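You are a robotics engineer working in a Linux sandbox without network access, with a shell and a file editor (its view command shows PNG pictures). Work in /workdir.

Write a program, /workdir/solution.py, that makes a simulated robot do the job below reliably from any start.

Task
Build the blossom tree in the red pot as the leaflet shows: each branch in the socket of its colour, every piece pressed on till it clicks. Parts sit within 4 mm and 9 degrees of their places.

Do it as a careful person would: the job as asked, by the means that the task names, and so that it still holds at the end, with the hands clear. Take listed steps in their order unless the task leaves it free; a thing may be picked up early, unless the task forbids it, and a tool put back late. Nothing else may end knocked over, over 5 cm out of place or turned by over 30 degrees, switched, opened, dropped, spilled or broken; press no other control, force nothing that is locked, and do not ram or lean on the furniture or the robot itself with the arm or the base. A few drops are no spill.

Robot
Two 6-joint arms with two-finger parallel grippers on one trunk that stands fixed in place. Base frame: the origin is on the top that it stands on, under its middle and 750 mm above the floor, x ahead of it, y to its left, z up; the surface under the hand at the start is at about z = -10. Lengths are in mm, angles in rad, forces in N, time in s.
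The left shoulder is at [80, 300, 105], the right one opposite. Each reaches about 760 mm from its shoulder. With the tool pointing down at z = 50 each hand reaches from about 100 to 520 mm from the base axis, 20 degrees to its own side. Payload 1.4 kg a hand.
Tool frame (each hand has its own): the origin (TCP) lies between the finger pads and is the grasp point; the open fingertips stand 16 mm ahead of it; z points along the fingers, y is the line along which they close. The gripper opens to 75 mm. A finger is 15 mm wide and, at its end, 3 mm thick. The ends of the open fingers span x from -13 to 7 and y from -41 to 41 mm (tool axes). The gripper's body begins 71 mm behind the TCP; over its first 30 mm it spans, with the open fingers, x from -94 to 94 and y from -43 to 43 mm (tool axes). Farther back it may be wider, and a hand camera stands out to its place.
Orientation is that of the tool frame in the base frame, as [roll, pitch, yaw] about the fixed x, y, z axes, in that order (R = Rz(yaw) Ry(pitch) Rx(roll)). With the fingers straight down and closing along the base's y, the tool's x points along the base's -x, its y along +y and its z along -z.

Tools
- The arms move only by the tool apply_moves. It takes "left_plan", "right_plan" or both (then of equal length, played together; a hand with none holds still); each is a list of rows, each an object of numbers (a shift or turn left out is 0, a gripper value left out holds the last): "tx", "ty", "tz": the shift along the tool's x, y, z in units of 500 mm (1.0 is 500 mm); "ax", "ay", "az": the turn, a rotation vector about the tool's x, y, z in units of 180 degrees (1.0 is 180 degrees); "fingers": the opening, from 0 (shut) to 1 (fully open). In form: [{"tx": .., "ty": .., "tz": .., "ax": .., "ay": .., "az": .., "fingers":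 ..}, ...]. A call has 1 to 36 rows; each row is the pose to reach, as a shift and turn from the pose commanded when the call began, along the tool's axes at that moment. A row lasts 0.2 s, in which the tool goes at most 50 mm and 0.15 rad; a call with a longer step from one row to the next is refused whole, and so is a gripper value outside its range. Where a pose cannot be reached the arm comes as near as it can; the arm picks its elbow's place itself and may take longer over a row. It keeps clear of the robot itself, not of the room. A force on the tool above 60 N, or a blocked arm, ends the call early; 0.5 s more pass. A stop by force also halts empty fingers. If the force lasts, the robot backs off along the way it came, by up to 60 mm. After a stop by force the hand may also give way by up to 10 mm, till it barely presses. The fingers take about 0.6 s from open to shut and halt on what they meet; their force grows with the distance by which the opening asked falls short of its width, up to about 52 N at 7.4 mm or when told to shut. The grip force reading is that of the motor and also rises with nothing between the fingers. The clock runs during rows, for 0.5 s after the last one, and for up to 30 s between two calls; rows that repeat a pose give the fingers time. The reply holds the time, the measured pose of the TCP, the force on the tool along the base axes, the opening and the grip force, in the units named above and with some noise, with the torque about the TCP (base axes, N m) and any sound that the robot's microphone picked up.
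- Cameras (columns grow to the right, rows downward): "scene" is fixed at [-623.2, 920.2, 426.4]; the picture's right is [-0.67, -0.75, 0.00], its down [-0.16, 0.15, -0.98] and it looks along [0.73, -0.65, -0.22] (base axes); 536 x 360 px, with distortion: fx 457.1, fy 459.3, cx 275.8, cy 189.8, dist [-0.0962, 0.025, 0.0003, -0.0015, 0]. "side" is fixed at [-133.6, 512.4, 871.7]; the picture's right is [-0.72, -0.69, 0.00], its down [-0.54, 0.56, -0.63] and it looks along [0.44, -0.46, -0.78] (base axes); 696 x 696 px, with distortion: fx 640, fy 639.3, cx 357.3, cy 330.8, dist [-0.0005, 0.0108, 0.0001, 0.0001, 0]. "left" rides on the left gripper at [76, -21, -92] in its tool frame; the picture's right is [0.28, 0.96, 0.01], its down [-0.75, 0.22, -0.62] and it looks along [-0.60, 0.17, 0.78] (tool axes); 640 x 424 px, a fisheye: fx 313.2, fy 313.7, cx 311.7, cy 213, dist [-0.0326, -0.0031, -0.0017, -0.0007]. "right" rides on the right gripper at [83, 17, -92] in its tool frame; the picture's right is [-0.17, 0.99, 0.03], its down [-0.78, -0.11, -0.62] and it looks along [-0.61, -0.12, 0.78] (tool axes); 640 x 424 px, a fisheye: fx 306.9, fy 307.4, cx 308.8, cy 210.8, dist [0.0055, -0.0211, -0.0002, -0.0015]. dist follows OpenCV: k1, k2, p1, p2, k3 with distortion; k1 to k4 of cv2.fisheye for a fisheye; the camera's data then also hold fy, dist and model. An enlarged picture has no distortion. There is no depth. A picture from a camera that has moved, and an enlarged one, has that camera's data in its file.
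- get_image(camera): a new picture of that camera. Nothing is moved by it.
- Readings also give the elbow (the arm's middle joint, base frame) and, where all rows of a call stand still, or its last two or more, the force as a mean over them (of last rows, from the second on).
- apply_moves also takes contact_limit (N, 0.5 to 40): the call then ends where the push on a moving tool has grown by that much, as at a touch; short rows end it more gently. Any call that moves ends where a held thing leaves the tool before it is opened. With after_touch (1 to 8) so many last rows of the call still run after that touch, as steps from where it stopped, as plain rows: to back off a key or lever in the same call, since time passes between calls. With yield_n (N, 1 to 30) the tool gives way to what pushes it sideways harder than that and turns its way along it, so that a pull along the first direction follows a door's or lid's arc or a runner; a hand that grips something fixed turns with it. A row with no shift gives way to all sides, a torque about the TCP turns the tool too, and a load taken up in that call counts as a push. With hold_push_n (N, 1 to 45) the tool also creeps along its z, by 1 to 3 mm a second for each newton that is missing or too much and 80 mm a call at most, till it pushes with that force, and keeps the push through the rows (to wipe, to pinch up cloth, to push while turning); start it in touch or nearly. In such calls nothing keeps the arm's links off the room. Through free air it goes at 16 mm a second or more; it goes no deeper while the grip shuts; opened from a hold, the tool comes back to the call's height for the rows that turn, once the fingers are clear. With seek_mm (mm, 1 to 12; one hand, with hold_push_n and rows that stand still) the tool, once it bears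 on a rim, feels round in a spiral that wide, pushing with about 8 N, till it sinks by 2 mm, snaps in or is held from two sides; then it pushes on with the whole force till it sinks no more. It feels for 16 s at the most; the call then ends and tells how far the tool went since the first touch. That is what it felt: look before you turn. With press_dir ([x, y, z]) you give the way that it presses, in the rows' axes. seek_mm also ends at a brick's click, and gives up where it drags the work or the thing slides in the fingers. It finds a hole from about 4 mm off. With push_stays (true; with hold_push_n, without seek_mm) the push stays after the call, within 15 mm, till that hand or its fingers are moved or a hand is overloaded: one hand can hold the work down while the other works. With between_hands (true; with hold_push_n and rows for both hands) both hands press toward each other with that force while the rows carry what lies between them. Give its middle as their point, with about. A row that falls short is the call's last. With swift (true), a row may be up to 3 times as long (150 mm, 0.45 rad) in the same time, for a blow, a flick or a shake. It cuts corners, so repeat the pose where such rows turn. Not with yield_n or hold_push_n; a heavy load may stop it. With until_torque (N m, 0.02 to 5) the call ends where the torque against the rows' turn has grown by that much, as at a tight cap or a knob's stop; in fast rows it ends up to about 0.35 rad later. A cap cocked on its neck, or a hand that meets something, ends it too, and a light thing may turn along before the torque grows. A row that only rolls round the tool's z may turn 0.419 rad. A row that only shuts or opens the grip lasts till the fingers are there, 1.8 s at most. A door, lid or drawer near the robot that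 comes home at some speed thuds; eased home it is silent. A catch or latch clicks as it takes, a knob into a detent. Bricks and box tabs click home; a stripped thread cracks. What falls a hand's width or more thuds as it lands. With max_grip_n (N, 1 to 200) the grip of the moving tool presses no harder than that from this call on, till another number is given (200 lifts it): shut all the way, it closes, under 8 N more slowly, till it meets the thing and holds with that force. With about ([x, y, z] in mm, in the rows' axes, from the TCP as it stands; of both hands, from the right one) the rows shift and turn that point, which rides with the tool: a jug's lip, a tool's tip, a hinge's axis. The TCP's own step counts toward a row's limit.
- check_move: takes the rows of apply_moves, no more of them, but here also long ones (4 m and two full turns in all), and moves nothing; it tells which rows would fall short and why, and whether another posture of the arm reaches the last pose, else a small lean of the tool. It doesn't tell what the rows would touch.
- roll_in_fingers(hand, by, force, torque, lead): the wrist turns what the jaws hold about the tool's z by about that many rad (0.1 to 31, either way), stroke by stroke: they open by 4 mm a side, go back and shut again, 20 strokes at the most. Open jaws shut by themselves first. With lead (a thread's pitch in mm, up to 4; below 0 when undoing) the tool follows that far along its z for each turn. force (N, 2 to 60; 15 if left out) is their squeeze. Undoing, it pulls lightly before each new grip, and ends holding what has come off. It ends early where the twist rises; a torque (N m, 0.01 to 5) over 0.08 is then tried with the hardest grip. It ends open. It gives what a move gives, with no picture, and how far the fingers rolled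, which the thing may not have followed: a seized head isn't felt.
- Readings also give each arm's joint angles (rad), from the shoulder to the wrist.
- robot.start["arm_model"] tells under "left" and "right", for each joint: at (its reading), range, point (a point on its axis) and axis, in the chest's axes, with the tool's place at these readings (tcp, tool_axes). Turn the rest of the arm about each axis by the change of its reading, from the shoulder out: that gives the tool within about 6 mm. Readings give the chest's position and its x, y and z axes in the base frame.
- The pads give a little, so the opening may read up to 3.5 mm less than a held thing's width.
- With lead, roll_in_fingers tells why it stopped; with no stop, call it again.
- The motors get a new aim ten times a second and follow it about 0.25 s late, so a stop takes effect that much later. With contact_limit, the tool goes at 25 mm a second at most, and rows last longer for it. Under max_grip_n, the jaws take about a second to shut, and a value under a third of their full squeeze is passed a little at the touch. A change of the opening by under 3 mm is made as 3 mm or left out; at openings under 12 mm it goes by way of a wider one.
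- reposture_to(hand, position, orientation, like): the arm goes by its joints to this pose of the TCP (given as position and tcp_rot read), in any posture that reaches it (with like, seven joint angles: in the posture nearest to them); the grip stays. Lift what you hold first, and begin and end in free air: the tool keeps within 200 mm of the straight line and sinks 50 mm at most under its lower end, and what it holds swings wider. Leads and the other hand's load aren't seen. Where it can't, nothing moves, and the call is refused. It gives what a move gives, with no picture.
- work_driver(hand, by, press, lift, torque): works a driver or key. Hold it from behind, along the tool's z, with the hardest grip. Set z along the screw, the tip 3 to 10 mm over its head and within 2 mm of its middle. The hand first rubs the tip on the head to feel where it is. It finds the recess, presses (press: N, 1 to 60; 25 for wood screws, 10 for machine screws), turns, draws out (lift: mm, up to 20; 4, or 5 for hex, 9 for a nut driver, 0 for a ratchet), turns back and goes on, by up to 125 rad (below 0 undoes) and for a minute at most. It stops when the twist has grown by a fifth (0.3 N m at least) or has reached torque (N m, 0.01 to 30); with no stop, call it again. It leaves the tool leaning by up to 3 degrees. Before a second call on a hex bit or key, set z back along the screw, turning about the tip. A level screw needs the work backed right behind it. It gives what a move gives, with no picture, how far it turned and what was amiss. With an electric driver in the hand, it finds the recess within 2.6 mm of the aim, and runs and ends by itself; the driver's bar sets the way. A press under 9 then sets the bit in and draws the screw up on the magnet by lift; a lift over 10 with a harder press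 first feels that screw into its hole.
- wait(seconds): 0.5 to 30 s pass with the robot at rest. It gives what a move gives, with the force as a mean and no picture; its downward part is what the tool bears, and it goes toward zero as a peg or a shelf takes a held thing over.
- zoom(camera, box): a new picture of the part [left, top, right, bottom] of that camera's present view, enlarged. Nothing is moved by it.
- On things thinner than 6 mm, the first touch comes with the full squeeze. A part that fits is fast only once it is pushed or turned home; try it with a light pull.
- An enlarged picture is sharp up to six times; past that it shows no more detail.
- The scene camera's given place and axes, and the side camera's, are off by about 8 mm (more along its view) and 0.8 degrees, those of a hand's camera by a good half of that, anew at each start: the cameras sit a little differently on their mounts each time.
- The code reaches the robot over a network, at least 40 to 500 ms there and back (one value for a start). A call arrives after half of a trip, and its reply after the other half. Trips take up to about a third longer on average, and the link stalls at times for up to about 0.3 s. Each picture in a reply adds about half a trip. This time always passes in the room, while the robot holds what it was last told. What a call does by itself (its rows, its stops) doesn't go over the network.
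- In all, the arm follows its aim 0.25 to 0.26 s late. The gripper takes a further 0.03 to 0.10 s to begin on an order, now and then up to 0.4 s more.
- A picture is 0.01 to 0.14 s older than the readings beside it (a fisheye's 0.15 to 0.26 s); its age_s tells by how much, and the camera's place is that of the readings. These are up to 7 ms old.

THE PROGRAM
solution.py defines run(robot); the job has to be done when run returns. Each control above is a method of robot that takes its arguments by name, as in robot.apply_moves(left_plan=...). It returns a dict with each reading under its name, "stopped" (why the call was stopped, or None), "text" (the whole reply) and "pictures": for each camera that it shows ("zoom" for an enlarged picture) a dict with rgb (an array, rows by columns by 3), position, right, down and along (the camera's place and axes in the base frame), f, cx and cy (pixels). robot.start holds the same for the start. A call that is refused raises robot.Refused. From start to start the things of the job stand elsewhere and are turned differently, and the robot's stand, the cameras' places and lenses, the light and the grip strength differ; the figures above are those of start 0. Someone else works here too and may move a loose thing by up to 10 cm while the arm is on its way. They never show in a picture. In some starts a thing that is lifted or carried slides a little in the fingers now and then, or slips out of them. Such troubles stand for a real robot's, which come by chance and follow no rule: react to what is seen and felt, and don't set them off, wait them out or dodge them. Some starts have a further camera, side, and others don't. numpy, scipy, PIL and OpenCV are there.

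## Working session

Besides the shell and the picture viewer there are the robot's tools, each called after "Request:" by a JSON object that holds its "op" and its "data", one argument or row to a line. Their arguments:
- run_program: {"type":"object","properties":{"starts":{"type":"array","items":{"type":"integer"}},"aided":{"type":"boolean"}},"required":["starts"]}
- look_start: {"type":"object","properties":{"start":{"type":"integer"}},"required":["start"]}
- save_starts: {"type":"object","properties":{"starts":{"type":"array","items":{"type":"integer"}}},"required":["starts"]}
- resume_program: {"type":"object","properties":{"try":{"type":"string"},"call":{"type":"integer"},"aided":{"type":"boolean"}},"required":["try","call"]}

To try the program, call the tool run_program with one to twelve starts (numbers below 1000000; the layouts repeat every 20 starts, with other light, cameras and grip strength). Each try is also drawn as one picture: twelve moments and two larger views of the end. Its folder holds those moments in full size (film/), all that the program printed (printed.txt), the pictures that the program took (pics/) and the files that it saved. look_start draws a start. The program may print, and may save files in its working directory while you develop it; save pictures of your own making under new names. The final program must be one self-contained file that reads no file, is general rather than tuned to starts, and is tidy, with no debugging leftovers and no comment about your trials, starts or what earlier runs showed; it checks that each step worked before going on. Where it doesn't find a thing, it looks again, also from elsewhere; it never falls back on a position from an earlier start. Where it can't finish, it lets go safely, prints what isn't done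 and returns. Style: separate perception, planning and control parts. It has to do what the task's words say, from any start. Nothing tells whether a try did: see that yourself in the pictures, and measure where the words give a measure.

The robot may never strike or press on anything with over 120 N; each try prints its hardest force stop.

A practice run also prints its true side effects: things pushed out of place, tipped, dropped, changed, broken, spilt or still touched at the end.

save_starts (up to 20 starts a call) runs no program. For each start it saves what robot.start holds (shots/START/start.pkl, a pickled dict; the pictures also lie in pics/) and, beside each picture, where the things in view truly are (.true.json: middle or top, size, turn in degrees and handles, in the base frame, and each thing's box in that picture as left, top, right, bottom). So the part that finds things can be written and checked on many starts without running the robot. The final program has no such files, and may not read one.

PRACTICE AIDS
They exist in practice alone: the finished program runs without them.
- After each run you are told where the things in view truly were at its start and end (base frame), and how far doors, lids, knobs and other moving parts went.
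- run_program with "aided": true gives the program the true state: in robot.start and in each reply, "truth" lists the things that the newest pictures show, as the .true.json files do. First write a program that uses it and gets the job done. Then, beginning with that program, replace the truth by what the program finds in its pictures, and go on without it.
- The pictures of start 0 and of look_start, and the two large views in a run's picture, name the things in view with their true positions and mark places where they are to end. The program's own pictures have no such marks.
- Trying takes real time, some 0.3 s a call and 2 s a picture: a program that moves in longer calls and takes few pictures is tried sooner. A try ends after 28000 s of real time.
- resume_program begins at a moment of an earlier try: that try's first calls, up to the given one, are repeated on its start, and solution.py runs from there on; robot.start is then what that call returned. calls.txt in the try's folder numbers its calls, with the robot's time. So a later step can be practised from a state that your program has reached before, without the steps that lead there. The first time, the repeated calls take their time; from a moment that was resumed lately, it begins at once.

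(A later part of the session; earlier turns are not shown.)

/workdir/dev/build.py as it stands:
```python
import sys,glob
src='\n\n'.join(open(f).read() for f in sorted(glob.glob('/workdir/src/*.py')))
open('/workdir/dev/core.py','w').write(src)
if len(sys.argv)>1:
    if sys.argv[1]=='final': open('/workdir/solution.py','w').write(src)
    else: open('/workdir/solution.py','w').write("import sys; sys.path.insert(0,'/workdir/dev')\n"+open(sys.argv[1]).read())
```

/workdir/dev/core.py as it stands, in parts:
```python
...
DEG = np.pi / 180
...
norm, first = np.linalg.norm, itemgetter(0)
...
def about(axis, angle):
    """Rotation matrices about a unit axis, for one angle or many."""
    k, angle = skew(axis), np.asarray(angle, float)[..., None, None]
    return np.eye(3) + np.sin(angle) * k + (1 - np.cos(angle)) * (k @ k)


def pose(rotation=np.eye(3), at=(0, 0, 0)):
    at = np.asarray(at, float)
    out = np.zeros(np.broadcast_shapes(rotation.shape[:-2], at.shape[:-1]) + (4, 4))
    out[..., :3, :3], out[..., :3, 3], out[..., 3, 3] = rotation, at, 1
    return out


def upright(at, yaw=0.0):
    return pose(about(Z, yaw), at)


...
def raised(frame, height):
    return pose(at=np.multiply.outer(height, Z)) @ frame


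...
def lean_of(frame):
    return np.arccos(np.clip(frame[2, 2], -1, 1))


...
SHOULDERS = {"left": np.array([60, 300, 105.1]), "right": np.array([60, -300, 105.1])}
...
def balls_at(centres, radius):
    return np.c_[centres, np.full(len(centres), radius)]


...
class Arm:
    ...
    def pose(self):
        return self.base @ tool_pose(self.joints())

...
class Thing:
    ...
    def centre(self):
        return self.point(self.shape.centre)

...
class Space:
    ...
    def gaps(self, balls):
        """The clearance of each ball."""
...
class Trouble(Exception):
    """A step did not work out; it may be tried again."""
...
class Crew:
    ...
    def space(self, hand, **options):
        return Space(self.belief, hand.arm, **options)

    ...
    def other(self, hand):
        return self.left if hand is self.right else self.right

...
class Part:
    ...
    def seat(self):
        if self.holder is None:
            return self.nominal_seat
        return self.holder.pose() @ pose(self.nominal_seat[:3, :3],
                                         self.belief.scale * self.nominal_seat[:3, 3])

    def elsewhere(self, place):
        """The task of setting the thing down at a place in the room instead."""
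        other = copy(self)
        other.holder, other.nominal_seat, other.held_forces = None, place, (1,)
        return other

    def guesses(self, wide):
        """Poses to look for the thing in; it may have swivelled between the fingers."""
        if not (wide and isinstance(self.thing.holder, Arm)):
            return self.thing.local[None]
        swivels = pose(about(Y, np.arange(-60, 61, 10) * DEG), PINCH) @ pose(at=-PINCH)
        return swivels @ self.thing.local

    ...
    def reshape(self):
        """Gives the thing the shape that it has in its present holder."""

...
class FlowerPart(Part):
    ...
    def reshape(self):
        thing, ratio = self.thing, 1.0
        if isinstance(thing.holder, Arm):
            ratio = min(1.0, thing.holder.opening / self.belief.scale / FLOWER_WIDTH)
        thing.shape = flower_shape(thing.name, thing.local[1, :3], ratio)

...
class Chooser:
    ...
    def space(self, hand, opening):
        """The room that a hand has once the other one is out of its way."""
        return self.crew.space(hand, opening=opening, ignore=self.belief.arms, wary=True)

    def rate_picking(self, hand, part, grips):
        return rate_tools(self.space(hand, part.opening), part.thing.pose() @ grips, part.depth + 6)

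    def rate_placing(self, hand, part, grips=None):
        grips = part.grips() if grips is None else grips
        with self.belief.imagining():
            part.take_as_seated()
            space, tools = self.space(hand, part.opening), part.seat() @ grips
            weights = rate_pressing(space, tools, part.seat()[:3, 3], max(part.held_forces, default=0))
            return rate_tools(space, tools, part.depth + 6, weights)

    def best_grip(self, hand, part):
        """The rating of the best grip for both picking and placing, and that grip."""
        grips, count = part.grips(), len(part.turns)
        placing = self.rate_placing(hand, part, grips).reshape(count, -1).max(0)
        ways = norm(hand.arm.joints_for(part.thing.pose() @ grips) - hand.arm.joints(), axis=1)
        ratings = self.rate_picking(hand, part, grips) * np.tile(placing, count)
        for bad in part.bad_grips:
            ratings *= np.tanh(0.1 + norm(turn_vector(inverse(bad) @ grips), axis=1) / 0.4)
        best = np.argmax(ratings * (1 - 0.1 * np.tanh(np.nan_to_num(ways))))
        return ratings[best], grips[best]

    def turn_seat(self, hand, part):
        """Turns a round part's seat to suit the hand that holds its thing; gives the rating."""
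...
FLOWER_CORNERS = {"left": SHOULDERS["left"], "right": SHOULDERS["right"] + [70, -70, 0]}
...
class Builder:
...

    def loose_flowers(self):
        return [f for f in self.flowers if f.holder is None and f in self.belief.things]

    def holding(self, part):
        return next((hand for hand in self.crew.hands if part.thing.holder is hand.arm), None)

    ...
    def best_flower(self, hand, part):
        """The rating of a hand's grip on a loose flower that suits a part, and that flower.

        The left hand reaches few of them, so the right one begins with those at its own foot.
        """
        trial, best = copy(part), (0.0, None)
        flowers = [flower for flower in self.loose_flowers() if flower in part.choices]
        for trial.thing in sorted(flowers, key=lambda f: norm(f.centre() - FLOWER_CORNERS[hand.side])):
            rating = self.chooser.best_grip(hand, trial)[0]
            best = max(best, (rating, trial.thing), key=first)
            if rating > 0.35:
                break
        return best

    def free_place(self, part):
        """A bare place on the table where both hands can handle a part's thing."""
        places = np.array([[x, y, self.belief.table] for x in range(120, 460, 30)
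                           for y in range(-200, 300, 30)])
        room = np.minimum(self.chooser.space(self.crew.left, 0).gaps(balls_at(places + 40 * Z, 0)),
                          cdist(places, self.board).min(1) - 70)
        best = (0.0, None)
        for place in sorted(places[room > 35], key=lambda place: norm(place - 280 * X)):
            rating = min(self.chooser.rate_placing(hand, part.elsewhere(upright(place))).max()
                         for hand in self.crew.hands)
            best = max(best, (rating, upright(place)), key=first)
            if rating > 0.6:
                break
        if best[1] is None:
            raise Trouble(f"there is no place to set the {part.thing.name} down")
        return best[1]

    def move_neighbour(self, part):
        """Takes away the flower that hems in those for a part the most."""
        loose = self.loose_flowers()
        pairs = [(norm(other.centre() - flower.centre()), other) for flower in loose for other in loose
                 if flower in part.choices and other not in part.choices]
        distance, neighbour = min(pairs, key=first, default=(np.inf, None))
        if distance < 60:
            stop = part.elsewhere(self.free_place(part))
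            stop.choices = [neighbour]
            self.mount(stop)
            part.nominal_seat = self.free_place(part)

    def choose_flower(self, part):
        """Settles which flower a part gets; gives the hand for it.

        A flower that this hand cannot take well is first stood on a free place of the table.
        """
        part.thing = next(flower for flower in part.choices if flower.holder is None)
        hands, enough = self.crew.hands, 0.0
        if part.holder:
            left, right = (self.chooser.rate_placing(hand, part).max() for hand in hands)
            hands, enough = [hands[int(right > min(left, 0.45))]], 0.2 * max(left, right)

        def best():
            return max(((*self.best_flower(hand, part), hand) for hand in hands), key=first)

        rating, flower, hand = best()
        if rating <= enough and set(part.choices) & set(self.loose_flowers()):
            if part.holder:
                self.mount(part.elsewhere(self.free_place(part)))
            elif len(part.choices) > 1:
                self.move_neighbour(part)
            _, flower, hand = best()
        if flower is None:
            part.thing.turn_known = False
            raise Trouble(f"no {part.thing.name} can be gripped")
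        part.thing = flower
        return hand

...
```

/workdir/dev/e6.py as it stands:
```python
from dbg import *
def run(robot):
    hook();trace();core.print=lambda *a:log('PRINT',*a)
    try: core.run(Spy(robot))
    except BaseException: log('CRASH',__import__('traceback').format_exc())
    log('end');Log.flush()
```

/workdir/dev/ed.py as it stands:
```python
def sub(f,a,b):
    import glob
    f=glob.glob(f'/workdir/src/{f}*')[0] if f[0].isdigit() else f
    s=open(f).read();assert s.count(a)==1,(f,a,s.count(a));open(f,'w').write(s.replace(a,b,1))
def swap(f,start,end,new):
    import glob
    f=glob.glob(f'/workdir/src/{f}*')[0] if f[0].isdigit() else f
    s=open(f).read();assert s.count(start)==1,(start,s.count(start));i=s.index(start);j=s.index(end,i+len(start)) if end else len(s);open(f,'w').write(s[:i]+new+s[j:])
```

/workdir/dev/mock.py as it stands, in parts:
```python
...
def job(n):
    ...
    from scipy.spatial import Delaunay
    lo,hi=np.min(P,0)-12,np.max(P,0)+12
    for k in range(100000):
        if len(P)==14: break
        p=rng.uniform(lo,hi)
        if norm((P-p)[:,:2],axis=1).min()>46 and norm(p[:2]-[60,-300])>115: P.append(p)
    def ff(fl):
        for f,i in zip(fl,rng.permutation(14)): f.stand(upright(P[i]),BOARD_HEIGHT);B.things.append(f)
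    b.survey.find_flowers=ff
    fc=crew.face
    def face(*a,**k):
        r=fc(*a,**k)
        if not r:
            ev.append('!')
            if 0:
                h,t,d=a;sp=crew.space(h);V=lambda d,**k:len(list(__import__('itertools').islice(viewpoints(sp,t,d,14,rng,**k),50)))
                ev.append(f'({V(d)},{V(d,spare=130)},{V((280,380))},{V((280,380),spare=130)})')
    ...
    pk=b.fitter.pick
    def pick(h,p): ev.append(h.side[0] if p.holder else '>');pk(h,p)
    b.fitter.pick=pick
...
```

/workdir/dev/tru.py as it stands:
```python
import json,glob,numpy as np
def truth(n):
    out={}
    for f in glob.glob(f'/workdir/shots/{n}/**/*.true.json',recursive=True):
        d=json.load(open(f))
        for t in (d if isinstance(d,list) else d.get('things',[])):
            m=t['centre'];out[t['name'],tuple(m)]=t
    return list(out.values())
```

```bash
cd /workdir/dev; cat > q.py <<'E'
from ed import *
swap('80','    def free_place','    def move_neighbour','''    def free_place(self, part):
        """A bare place on the table, in reach of both hands, where a flower is easy to set down."""
        crew, chooser, carrier = self.crew, self.chooser, self.holding(part)
        giver, best = carrier or crew.right, (0.0, None)
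        places = np.array([[x, y, self.belief.table] for x in range(120, 460, 40)
                           for y in range(-200, 300, 40)])
        room = np.minimum(chooser.space(giver, 0).gaps(balls_at(places + 40 * Z, 0)),
                          cdist(places, self.board).min(1) - 60)
        for place in sorted(places[room > 35], key=lambda p: norm(p - SHOULDERS[giver.side] / 3)):
            stop = part.elsewhere(upright(place))
            rating = min(chooser.rate_placing(giver, stop).reshape(len(part.turns), -1).max(0).mean(),
                         chooser.rate_placing(crew.other(giver), stop).max(),
                         chooser.turn_seat(carrier, stop) if carrier else 1)
            best = max(best, (rating, upright(place)), key=first)
            if rating > 0.5:
                break
        if best[1] is None:
            raise Trouble(f"there is no place to set the {part.thing.name} down")
        return best[1]

''')
sub('mock.py',"else '>');","else f'>{p.seat()[:2,3]}');")
E
python3 q.py; python3 build.py e6.py; timeout 570 python3 mock.py 27 30 31 32 33 34 35 36 37 38 | tr -d '!'
```

```text
27 turn0 rllllrrrrrrrrr>[ 400. -120.]rrlrr 85s robot 963s
30 turn0 lllllrrrrrlrrrlllrr 77s robot 947s
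31 turn-22 lllllrrrlllrrr>[ 160. -120.]lllrl 118s robot 965s
32 turn0 lllllrrrll>[ 160. -120.][blossom on the blue branch (tip): no blossom can be gripped @fetch]FAIL 59s robot 555s
33 turn0 lllllrrrrrrrrrrrlrr 93s robot 923s
34 turn0 lllllrrrrrlrrrrllrr 77s robot 927s
35 turn0 lllllrrr>[ 160. -120.]ll>[ 160. -120.][blossom on the blue branch (tip): no blossom can be gripped @fetch]FAIL 72s robot 594s
36 turn0 lllllrrrlrlrrr>[ 160. -120.]lllrl 80s robot 990s
37 turn-12 lllllrrrlllrrrlllr>[ 160. -120.]l 100s robot 983s
38 turn0 lllllrrrlllrrrlllrr 54s robot 926s
```

```bash
cd /workdir/dev; cat > q.py <<'E'
from ed import *
swap('80','    def free_place','    def move_neighbour','''    def free_place(self, part):
        """A bare place on the table where a flower can be set down and taken again for a part."""
        chooser, hands, carrier, trial = self.chooser, self.crew.hands, self.holding(part), copy(part)

        def by_tilt(rate, task):
            return np.array([task.best_turn(rate(hand, task)) for hand in hands])

        placing, picking, best = by_tilt(chooser.rate_placing, part) + 1e-3, 1e-3, (0.0, None)
        for trial.thing in self.loose_flowers(part):
            picking = np.maximum(picking, by_tilt(chooser.rate_picking, trial))
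        places = np.array([[x, y, self.belief.table] for x in range(120, 460, 40)
                           for y in range(-200, 300, 40)])
        room = np.minimum(chooser.space(hands[0], 0).gaps(balls_at(places + 40 * Z, 0)),
                          cdist(places, self.board + [part.seat()[:3, 3]]).min(1) - 60)
        for place in sorted(places[room > 35], key=lambda place: norm(place - 250 * X)):
            stop = part.elsewhere(upright(place))
            there = by_tilt(chooser.rate_placing, stop)
            arriving, leaving = (np.max(there * need) / np.max(need) for need in (picking, placing))
            rating = min(leaving, chooser.turn_seat(carrier, stop) if carrier else arriving)
            best = max(best, (rating, upright(place)), key=first)
            if rating > 0.45:
                break
        if best[1] is None:
            raise Trouble(f"there is no place to set the {part.thing.name} down")
        return best[1]

''')
swap('80','    def loose_flowers','    def holding','''    def loose_flowers(self, part=None):
        return [flower for flower in (part.choices if part else self.flowers)
                if flower.holder is None and flower in self.belief.things]

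''')
swap('80','''        flowers = [flower for flower in self.loose_flowers() if flower in''','''            rating = self.chooser.best_grip(hand, trial)''','''        corner = FLOWER_CORNERS[hand.side]
        for trial.thing in sorted(self.loose_flowers(part), key=lambda f: norm(f.centre() - corner)):
''')
sub('80','''            part.nominal_seat = self.free_place(part)
''','')
sub('80','set(part.choices) & set(self.loose_flowers())','self.loose_flowers(part)')
sub('80','def best():','def best(hands):')
sub('80','rating, flower, hand = best()','rating, flower, hand = best(hands)')
sub('80','_, flower, hand = best()','_, flower, hand = best(self.crew.hands)')
sub('70','''    def rate_picking(self, hand, part, grips):
''','''    def rate_picking(self, hand, part, grips=None):
        grips = part.grips() if grips is None else grips
''')
sub('70','''        grips, count = part.grips(), len(part.turns)
        placing = self.rate_placing(hand, part, grips).reshape(count, -1).max(0)
''','''        grips = part.grips()
        placing = np.tile(part.best_turn(self.rate_placing(hand, part, grips)), len(part.turns))
''')
sub('70',' * np.tile(placing, count)',' * placing')
sub('70','''    def guesses(self, wide):
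        """Poses to''','''    def best_turn(self, ratings):
        """Of the ratings of grips that differ only by a turn about the seat, the best."""
        return ratings.reshape(len(self.turns), -1).max(0)

    def guesses(self, wide):
        """Poses to''')
# mock: topple one flower
sub('mock.py',"    b.survey.find_flowers=ff","""        if os.environ.get('TOP'):
            f=fl[rng.integers(14)];f.local=raised(f.local@pose(about(Z,rng.uniform(0,7))@about(Y,56*DEG)),3.7);f.turn_known=True
    b.survey.find_flowers=ff""")
sub('mock.py',"def pick(h,p): ev.append(","def pick(h,p): ev.append('*'*int(lean_of(p.thing.pose())>.5));ev.append(")
E
python3 q.py; python3 build.py e6.py; TOP=1 timeout 570 python3 mock.py 32 35 27 39 20 36 31 37 | tr -d '!'
```

```text
32 turn0 lllllrrrll>[240. -40.]lrrr*lllrr 93s robot 1004s
35 turn0 lllllrrr>[240.   0.]ll>[240.   0.][blossom on the blue branch (tip): no blossom can be gripped @fetch]FAIL 85s robot 591s
27 turn0 rllllrrrrrrrrr>[ 400. -120.]rrlr[blossom on the trunk (left): no blossom can be gripped @fetch][blossom on the trunk (left): no blossom can be gripped @fetch]FAIL 89s robot 880s
39 turn0 lllllrrrrrrrrrrrr*rr 103s robot 923s
20 turn0 lllllrrrrrlrrr[sprig on the green branch (right): no sprig can be gripped @fetch][sprig on the green branch (right): no sprig can be gripped @fetch]FAIL 88s robot 680s
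36 turn0 lllllrrrlrlrrr>[280.   0.]lllr*>[240.   0.]r 93s robot 1016s
31 turn-22 lllllrrrlllrrr>[240.   0.]lllr*>[240.   0.]l 124s robot 1019s
37 turn-12 lllllrrrlll*rrr>[240.   0.]lllr>[240.   0.]l 127s robot 1005s
```

```bash
cd /workdir; wc -l src/*.py; cat src/00_geometry.py src/10_robot.py src/20_kit.py
```

```text
   103 src/00_geometry.py
   144 src/10_robot.py
   194 src/20_kit.py
   581 src/30_perception.py
   219 src/40_planning.py
   197 src/50_control.py
   216 src/60_job.py
   372 src/70_fitting.py
   228 src/80_run.py
  2254 total
"""Builds the blossom tree in the red pot.

Parts of this file: geometry, the robot's and the kit's shapes, perception, planning, control
and the job itself.  Lengths are in mm, angles in rad and forces in N.
"""
from contextlib import contextmanager
from copy import copy
from operator import itemgetter

import cv2
import numpy as np
from scipy.interpolate import CubicSpline
from scipy.linalg import block_diag
from scipy.spatial.distance import cdist
from scipy.spatial.transform import Rotation

# ======================================================================================
# Geometry
# ======================================================================================

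DEG = np.pi / 180
X, Y, Z = np.eye(3)
norm, first = np.linalg.norm, itemgetter(0)


def turn(vector):
    return Rotation.from_rotvec(vector).as_matrix()


def turn_vector(matrix):
    return Rotation.from_matrix(matrix[..., :3, :3]).as_rotvec()


def skew(v):
    return np.array([[0, -v[2], v[1]], [v[2], 0, -v[0]], [-v[1], v[0], 0]])


def about(axis, angle):
    """Rotation matrices about a unit axis, for one angle or many."""
    k, angle = skew(axis), np.asarray(angle, float)[..., None, None]
    return np.eye(3) + np.sin(angle) * k + (1 - np.cos(angle)) * (k @ k)


def pose(rotation=np.eye(3), at=(0, 0, 0)):
    at = np.asarray(at, float)
    out = np.zeros(np.broadcast_shapes(rotation.shape[:-2], at.shape[:-1]) + (4, 4))
    out[..., :3, :3], out[..., :3, 3], out[..., 3, 3] = rotation, at, 1
    return out


def upright(at, yaw=0.0):
    return pose(about(Z, yaw), at)


def small_pose(step):
    return pose(turn(step[3:]), step[:3])


def inverse(frame):
    return pose(frame[:3, :3].T, -frame[:3, :3].T @ frame[:3, 3])


def carry(frame, points):
    """Points given in a frame (or in each of many), in the axes that the frame is given in."""
    if frame.ndim == 2:
        return np.asarray(points) @ frame[:3, :3].T + frame[:3, 3]
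    return points @ frame[..., :3, :3].swapaxes(-1, -2) + frame[..., None, :3, 3]


def raised(frame, height):
    return pose(at=np.multiply.outer(height, Z)) @ frame


def adjoint(frame):
    """Takes a small motion (shift, turn) in a frame's own axes to the outer axes."""
    out = np.zeros((6, 6))
    out[:3, :3] = out[3:, 3:] = frame[:3, :3]
    out[:3, 3:] = skew(frame[:3, 3]) @ frame[:3, :3]
    return out


def between(start, end, shares):
    """Poses on the straight way from start to end."""
    shares = np.asarray(shares, float)[:, None]
    spin = turn(shares * turn_vector(end[:3, :3] @ start[:3, :3].T))
    return pose(spin @ start[:3, :3], start[:3, 3] + shares * (end - start)[:3, 3])


def yaw_of(frame):
    return np.arctan2(frame[1, 0], frame[0, 0])


def lean_of(frame):
    return np.arccos(np.clip(frame[2, 2], -1, 1))


def unit(v):
    return v / norm(v, axis=-1, keepdims=True)


def ring(count, phase=0.0):
    angles = phase + np.arange(count) * 2 * np.pi / count
    return np.c_[np.cos(angles), np.sin(angles), np.zeros(count)]
# ======================================================================================
# The robot's shape
# ======================================================================================

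SHOULDERS = {"left": np.array([60, 300, 105.1]), "right": np.array([60, -300, 105.1])}
JOINT_AXES = np.array([Z, Y, Y, Y, Z, X])
JOINT_POINTS = np.array([[0, 0, 0], [20, 0, 0], [20, 0, 264], [265, 0, 324], [339, 0, 324],
                         [339, 0, 324.0]])
TOOL_AT_ZERO = pose(about(Y, np.pi / 2), [505.3, 0, 280])
JOINT_LOW = np.array([-2.58, -1.535, -1.33, -1.535, -1.535, -2.059])
JOINT_HIGH = np.array([2.58, 2.059, 1.483, 1.535, 1.535, 2.059])
JOINT_STIFFNESS = np.array([80, 80, 80, 10, 10, 10]) * 1000.0  # N mm / rad
JOINT_FRICTION = np.array([0.26, 0.33, 0.07, 0.23, 0.19, 0.12]) * DEG  # as a lag behind the aim
SWING_BACKLASH = 0.12 * DEG
LINK_MASSES = [(1, 1.4, [20, 0, 132]), (2, 1.0, [140, 0, 315]), (3, 0.45, [320, 0, 350]),
               (4, 0.4, [370, 0, 324]), (5, 0.7, [420, 0, 315])]
FULL_OPENING = 75.0


def links(joints):
    """How each link has moved from the zero posture, in the shoulder's frame."""
    out, frame = [], np.eye(4)
    for i, (axis, point) in enumerate(zip(JOINT_AXES, JOINT_POINTS)):
        rotation = about(axis, joints[..., i])
        frame = frame @ pose(rotation, point - rotation @ point)
        out.append(frame)
    return out


def tool_pose(joints):
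    return links(joints)[-1] @ TOOL_AT_ZERO


def joint_twists(joints):
    """The motion that a turn of each joint causes, as columns, about the shoulder's origin."""
    return np.array([adjoint(frame) @ np.r_[np.cross(point, axis), axis]
                     for frame, axis, point in zip(links(joints), JOINT_AXES, JOINT_POINTS)]).T


def weight_torques(joints):
    """What the arm's own weight puts on each joint, in N m."""
    frames, twists, out = links(joints), joint_twists(joints), np.zeros(6)
    for link, mass, centre in LINK_MASSES:
        force = -9.81e-3 * mass * Z
        load = np.r_[force, np.cross(carry(frames[link], centre), force)]
        out[:link + 1] += (twists.T @ load)[:link + 1]
    return out


def joints_for(tool):
    """Elbow-up joint angles for tool poses in the shoulder's frame; NaN where out of reach."""
    wrist = tool[..., :3, 3] + tool[..., :3, :3] @ np.array([-44, 0, -166.3])
    swing = np.arctan2(wrist[..., 1], wrist[..., 0])
    m = about(Z, -swing) @ tool[..., :3, :3] @ TOOL_AT_ZERO[:3, :3].T
    pitch = np.arctan2(-m[..., 2, 0], m[..., 0, 0])
    out = np.hypot(wrist[..., 0], wrist[..., 1]) - 74 * np.cos(pitch) - 20
    up = wrist[..., 2] + 74 * np.sin(pitch)
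    upper, fore, span = 264, np.hypot(245, 60), np.hypot(out, up)
    with np.errstate(invalid="ignore"):
        rise = np.arctan2(up, out) + np.arccos((upper**2 + span**2 - fore**2) / (2 * upper * span))
    shoulder = np.pi / 2 - rise
    elbow = (np.arctan2(60, 245) - shoulder
             - np.arctan2(up - upper * np.sin(rise), out - upper * np.cos(rise)))
    return np.stack([swing, shoulder, elbow, pitch - shoulder - elbow,
                     np.arcsin(np.clip(m[..., 1, 0], -1, 1)),
                     np.arctan2(-m[..., 1, 2], m[..., 1, 1])], -1)


def joint_room(joints):
    """Distance to the nearest joint limit; negative beyond it or out of reach."""
    return np.nan_to_num(np.minimum(joints - JOINT_LOW, JOINT_HIGH - joints).min(-1), nan=-1)


def unfolded(joints):
    """Whether wrist and hand keep well away from the shoulder's post and from its axis."""
    frames = links(np.nan_to_num(joints))
    balls = [(frames[3], [[265, 0, 324], [302, 0, 324], [339, 0, 324]], 143),
             (frames[5], [[395, 0, 324], [450, 0, 324], [505, 0, 324]], 131)]
    out = (carry(frames[3], JOINT_POINTS[4:5])[..., 0, :] * frames[0][..., :3, 0]).sum(-1) > 65
    for frame, points, radius in balls:
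        points = carry(frame, np.array(points, float))
        nearest = np.clip(points[..., 2:], -105, 0) * Z
        out = out & (norm(points - nearest, axis=-1).min(-1) > radius)
    return out


def tool_turn(heading, tilt, roll=0.0):
    """Fingers down, then tilted to point towards the heading and rolled about it."""
    return about(Z, heading) @ about(X, roll) @ about(Y, -tilt) @ np.diag([-1.0, 1, -1])


def ball_row(start, end, count):
    """Balls (x, y, z, radius) from one to another."""
    return np.linspace(start, end, count)


LINK_BALLS = [
    ball_row([0, 0, -80, 60], [15, 0, 0, 62], 3),
    ball_row([20, 0, 45, 48], [20, 0, 264, 48], 7),
    np.vstack([[[20, 0, 264, 58], [60, 0, 310, 52]],
               ball_row([100, 0, 324, 42], [265, 0, 324, 44], 6)]),
    ball_row([300, 0, 350, 44], [339, 0, 380, 46], 2),
    ball_row([339, 0, 324, 44], [390, 0, 324, 38], 3),
]
# Sections of a finger: z, front x, back x, thickness.
FINGER_SECTIONS = np.array([[15.8, 7, -4.2, 2.7], [-11, 7, -26.8, 7.5], [-41, 7, -56, 18],
                            [-72, 7, -94, 26]])
FINGERTIP = np.array([1.4, 0, 15.8])
PINCH = FINGERTIP - 7 * Z  # where things are held


def finger_solids(opening):
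    solids = []
    for side in (1, -1):
        rims = [np.array([[x, side * (opening / 2 + y), z] for x in (front, back)
                          for y in (0, thick)]) for z, front, back, thick in FINGER_SECTIONS]
        solids += [(colour, np.vstack(rims[i:i + 2]))
                   for i, colour in enumerate(("finger", "robot", "robot"))]
    return solids


def finger_section(z):
    return [np.interp(-z, -FINGER_SECTIONS[:, 0], FINGER_SECTIONS[:, i]) for i in (1, 2, 3)]


def in_fingers(points, opening, margin=0.5):
    """Whether points in the tool's frame lie inside a finger."""
    x, y, z = points[..., 0], abs(points[..., 1]) - opening / 2, points[..., 2]
    front, back, thick = finger_section(z)
    return np.max([x - front, back - x, -y, y - thick, z - FINGERTIP[2]], 0) < margin


def hand_balls(opening, camera_at):
    """Balls that cover the fingers, the gripper's body and the camera, in the tool's frame."""
    rows = []
    for z in (14.5, 11.5, 8, 4, -1, -7, -14, -22, -32, -44, -60):
        front, back, thick = finger_section(z)
        r, count = thick / 2, int((front - back) / (1.3 * thick)) + 1
        for y in (opening / 2 + r, -opening / 2 - r):
            rows.append(ball_row([front - r, y, z, 1.15 * r], [back + r, y, z, 1.15 * r], count))
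    rows += [ball_row([x, -32, -86, 20], [x, 32, -86, 20], 4) for x in (-10, -44, -78)]
    lens = np.r_[camera_at + [8, 0, -8], 20]
    rows += [ball_row([5, 0, -105, 12], lens - [12, 0, 5, 7], 5), [lens]]
    return np.vstack(rows)
# ======================================================================================
# The kit's shapes, at nominal size; the true size is one common factor that is measured
# ======================================================================================

# How each material looks: hue and its tolerance (degrees), least and most saturation, least and
# most brightness.
HUES = {
    "bark": (18, 16, 0.25, 0.6, 0, 115), "pin": (72, 16, 0.35, 0.85, 50, 999),
    "red": (358, 17, 0.45, 1, 0, 999), "blue": (222, 22, 0.45, 1, 0, 999),
    "green": (130, 24, 0.42, 1, 0, 999), "white": (0, 180, 0, 0.14, 110, 999),
    "stem": (95, 28, 0.42, 1, 0, 130), "petal": (49, 12, 0.6, 1, 0, 999),
    "leaf": (112, 26, 0.45, 1, 0, 999), "dark": (25, 40, 0, 0.5, 0, 90),
    "finger": (0, 180, 0, 0.15, 0, 90),
}
MATERIALS = list(HUES) + ["robot", "plain"]  # the last two only hide what lies behind them
PLAIN = MATERIALS.index("plain")


class Shape:
    """Convex solids for the cameras, balls and boxes for the planner, and colour probes.

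    A probe (point, material, weight) tells what a search should or should not see at a point.
    """

    def __init__(self, solids, balls=(), boxes=(), probes=()):
        self.materials = np.array([MATERIALS.index(material) for material, _ in solids])
        self.points = np.vstack([points for _, points in solids])
        self.starts = np.cumsum([0] + [len(points) for _, points in solids])
        self.centre = (self.points.min(0) + self.points.max(0)) / 2
        self.size = 2 * norm(self.points - self.centre, axis=1).max()
        self.balls = np.vstack(balls) if len(balls) else np.zeros((0, 4))
        self.boxes, self.probes = list(boxes), list(probes)


def lathe(profile, at=(0, 0, 0)):
    return np.vstack([1.008 * r * ring(20) + z * Z for r, z in profile]) + at


def block(levels, frame=np.eye(4)):
    return carry(frame, [[i * x, j * y, z] for x, y, z in levels for i in (1, -1) for j in (1, -1)])


def oval(levels, count=72):
    rim = ring(count)
    rim /= (abs(rim) ** 3.94).sum(1, keepdims=True) ** (1 / 3.94)
    return np.vstack([rim * [x, y, 0] + z * Z for x, y, z in levels])


def box(low, high):
    """A box for the planner: its middle's frame and its half sizes."""
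    return pose(at=np.add(low, high) / 2), np.subtract(high, low) / 2


def balls_at(centres, radius):
    return np.c_[centres, np.full(len(centres), radius)]


def limb_curve(knots):
    return CubicSpline(np.linspace(0, 1, len(knots)), knots)


def limb(knots, pieces, material="bark"):
    """Solids and balls of a bent limb through knots (x, y, z, radius)."""
    curve, shares = limb_curve(knots), np.linspace(0, 1, pieces + 1)
    along = unit(curve(shares, 1)[:, :3])
    u = unit(np.cross(along, np.cross(along[0], along[-1] + [0.013, 0.017, 0.01])))
    rims = [c[:3] + 1.008 * c[3] * ring(20) @ np.array([a, b, Z])
            for c, a, b in zip(curve(shares), u, np.cross(along, u))]
    return ([(material, np.vstack(rims[i:i + 2])) for i in range(pieces)],
            curve(np.linspace(0, 1, 2 * pieces)))


PIN_HEIGHT, COLLAR_HEIGHT = 8.8, 4.5


def twig(knots, pieces=6):
    """A limb that ends in a collar with an upright pin."""
    solids, balls = limb(knots, pieces)
    pin = knots[-1, :3] + COLLAR_HEIGHT * Z
    solids += [("pin", lathe([(1.95, 0), (1.95, 6.4), (1.56, 7.8), (0.88, PIN_HEIGHT)], pin)),
               ("bark", lathe([(4.0, -COLLAR_HEIGHT), (4.45, -1.6), (4.45, 0)], pin))]
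    probes = [(b[:3], "bark", 0.3) for b in balls[1::2]] + [(pin + 4 * Z, "pin", 1.0)]
    return solids, np.vstack([balls, [*(pin - 2 * Z), 5], [*(pin + 6 * Z), 3]]), probes


BRANCH_LENGTHS = {"red": 100.9, "blue": 95.7, "white": 88.75, "green": 82.9}
BRANCH_PINS = {"tip": (100, 0, 38.6), "left": (48.8, 26.5, 44.7), "right": (49.8, -27.6, 32.7)}
BRANCH_LIMBS = {
    "tip": [(6.25, -0.25, 9.5, 5.07), (16.7, 1.84, 11.0, 5.25), (35.6, 1.55, 12.7, 4.58),
            (58, -3.1, 13.1, 4.32), (84, -0.7, 16.85, 3.78)],
    "left": [(29.1, 2.9, 12.9, 4.04), (42.9, 19.6, 22.9, 3.47)],
    "right": [(29.7, 0.6, 12.3, 3.96), (43.4, -19.25, 11.1, 3.51)],
}
BRANCH_PEG, BRANCH_CUBE_TOP, BRANCH_IN_RACK = 15.0, 14.4, 20.5


def branch_stretch(colour):
    return np.array([BRANCH_LENGTHS[colour] / 100, 1, 1, 1])


def branch_pin(colour, name):
    return BRANCH_PINS[name] * branch_stretch(colour)[:3]


def branch_knots(colour, name):
    end = branch_pin(colour, name) - COLLAR_HEIGHT * Z
    return np.vstack([BRANCH_LIMBS[name] * branch_stretch(colour), [*end, 3.18]])


def branch_shape(colour):
    """The origin is under the middle of the coloured cube; x runs outwards along the limb."""
    stretch = branch_stretch(colour)
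    solids = [(colour, block([(6.74, 6.44, 0), (6.74, 6.44, 12.4), (5.1, 4.45, BRANCH_CUBE_TOP)]))]
    balls = [balls_at(block([(3.4, 3.1, 3.3), (3.4, 3.1, 10.5)]), 4),
             ball_row([0, 0, -4, 4], [0, 0, 4 - BRANCH_PEG, 4], 2)]
    probes = [(3.5 * side + 9 * Z, colour, 1.0) for side in ring(4)]
    probes += [(20 * side + 7 * Z, colour, -0.3) for side in ring(6)]
    for name in BRANCH_LIMBS:
        part = twig(branch_knots(colour, name), 10 if name == "tip" else 6)
        solids, balls, probes = solids + part[0], balls + [part[1]], probes + part[2]
    probes += [(np.array([x, y, 14]) * stretch[:3], "bark", -0.5)
               for x in (14, 72, 84) for y in (-13, 13)]
    return Shape(solids, balls, probes=probes)


TRUNK_STEM = [(1.7, 6.4, 4.8, 10.1), (-1.35, -3.2, 26.7, 10.8), (-1.0, 0, 48.8, 9.5),
              (1.4, 3.0, 70.8, 8.5), (-2.3, -5.0, 92.7, 5.4)]
CROWN_PINS = {"left": np.array([-7.24, 24.02, 129.56]), "right": np.array([-4.46, -24.5, 117.72])}
CROWN_LIMBS = {"left": [(0.1, -0.16, 89.9, 5.5), (-4.7, 16.3, 108.1, 4.3)],
               "right": [(-0.1, -2.0, 89.1, 5.4), (-3.1, -17.9, 98.2, 4.4)]}
SOCKETS = {"red": upright((-15.24, -26.48, 37.29), -119.75 * DEG),
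           "blue": upright((-12.36, 27.96, 46.98), 113.7 * DEG),
           "white": upright((21.92, -20.87, 62.89), -43.5 * DEG),
           "green": upright((23.02, 19.88, 72.61), 40.0 * DEG)}
TRUNK_PEG, TRUNK_IN_STAND, TRUNK_FORK = 19.8, 23.6, np.array([-1.0, -2.0, 96.0])


def trunk_shape():
    """The origin is under the middle of the foot; the axes are those of the pot."""
    solids, stem = limb(TRUNK_STEM, 10)
    solids.append(("bark", lathe([(15, 0), (11.2, 16)], -0.3 * X)))
    balls = [stem, balls_at(9 * ring(8) + 4 * Z, 6),
             ball_row([0, 0, -5, 8], [0, 0, 6 - TRUNK_PEG, 8], 2)]
    probes = [(b[:3], "bark", 0.3) for b in stem[::2]]
    for name, knots in CROWN_LIMBS.items():
        part = twig(np.vstack([knots, [*(CROWN_PINS[name] - COLLAR_HEIGHT * Z), 2.84]]))
        solids, balls, probes = solids + part[0], balls + [part[1]], probes + part[2]
    for colour, seat in SOCKETS.items():
        x, y, z = seat[:3, 3]
        solids.append((colour, block([(7.5, 6.6, -17.6), (8.1, 7.15, -16.6), (8.1, 7.15, -0.7),
                                      (7.4, 6.5, 0)], seat)))
        stub = limb([(0.2 * x, 0.2 * y, z - 30, 5.5), (0.6 * x, 0.6 * y, z - 27, 5),
                     (x, y, z - 21, 4)], 3, "plain")
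        solids += stub[0]
        balls += [stub[1], balls_at(block([(4.1, 3.2, -4.2), (4.1, 3.2, -13.4)], seat), 4.8)]
        probes += [(seat[:3, 3] - 7 * Z + 4 * side, colour, 0.5) for side in ring(4)]
    return Shape(solids, balls, probes=probes)


POT_HEIGHT = 44.4


def pot_shape():
    """The origin is on top of the socket; the front, with the yellow mark, faces along -x."""
    solids = [("red", oval([(62, 83.6, -1.2), (62.9, 84.74, -2.55), (62.3, 84.6, -7.8)])),
              ("plain", oval([(59.8, 82.9, -6.6), (49.25, 66.6, -POT_HEIGHT)])),
              ("dark", block([(10.4, 12.3, -3.8), (10.4, 12.3, -0.4), (10, 11.9, 0)]))]
    probes = [(p, "red", 1.0) for p in oval([(57, 79, 0)], 24)]
    probes += [(p, "red", -0.7) for p in oval([(71, 93, 0)], 24)]
    probes += [(p, "red", -0.4) for p in oval([(38, 58, 0), (20, 30, 0)], 12)]
    return Shape(solids, boxes=[box((-62, -84, -POT_HEIGHT), (62, 84, 1))], probes=probes)


# Rings of five petals: distance and height of a petal's middle, half its length, its slope, and
# the turn of the ring.
PETAL_RINGS = [(8.63, 14.36, 8.0, 0.5, 0.0), (6.94, 17.1, 8.47, 0.7, 36 * DEG)]
PETALS = {"blossom": ("petal", 6.9), "sprig": ("leaf", 4.0)}  # material and half width
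FLOWER_STEM = [(4.44, 0), (4.78, 6.7), (7.1, 11.6)]
FLOWER_HEAD, FLOWER_WIDTH, BOARD_HEIGHT = 18.0, 27.8, 10.0
FLOWER_RESTS = (0, 56, 90, 180)  # the leans at which a flower can lie, in degrees


def flower_shape(kind, pinch=X, ratio=1.0):
    """The origin is under the middle of the stem.  A grip squashes it to a ratio along a line."""
    material, width = PETALS[kind]
    solids = [("stem", lathe(FLOWER_STEM[i:i + 2])) for i in range(len(FLOWER_STEM) - 1)]
    solids.append((material, lathe([(5.2, 12.6), (3.7, 20)])))
    for out, up, length, slope, phase in PETAL_RINGS:
        petal = np.vstack([ring(12) * [length, width, 0] + z * Z for z in (-0.27, 0.27)])
        petal = carry(pose(about(Y, -slope), (out, 0, up)), petal)
        solids += [(material, petal @ about(Z, phase + k * 72 * DEG).T) for k in range(5)]
    squash = np.eye(3) - (1 - ratio) * np.outer(pinch, pinch)
    balls = [[0, 0, 4.5, 5], [0, 0, 14, 8], balls_at(10.5 * ring(10) + FLOWER_HEAD * Z, 5)]
    return Shape([(material, points @ squash) for material, points in solids], balls)
```

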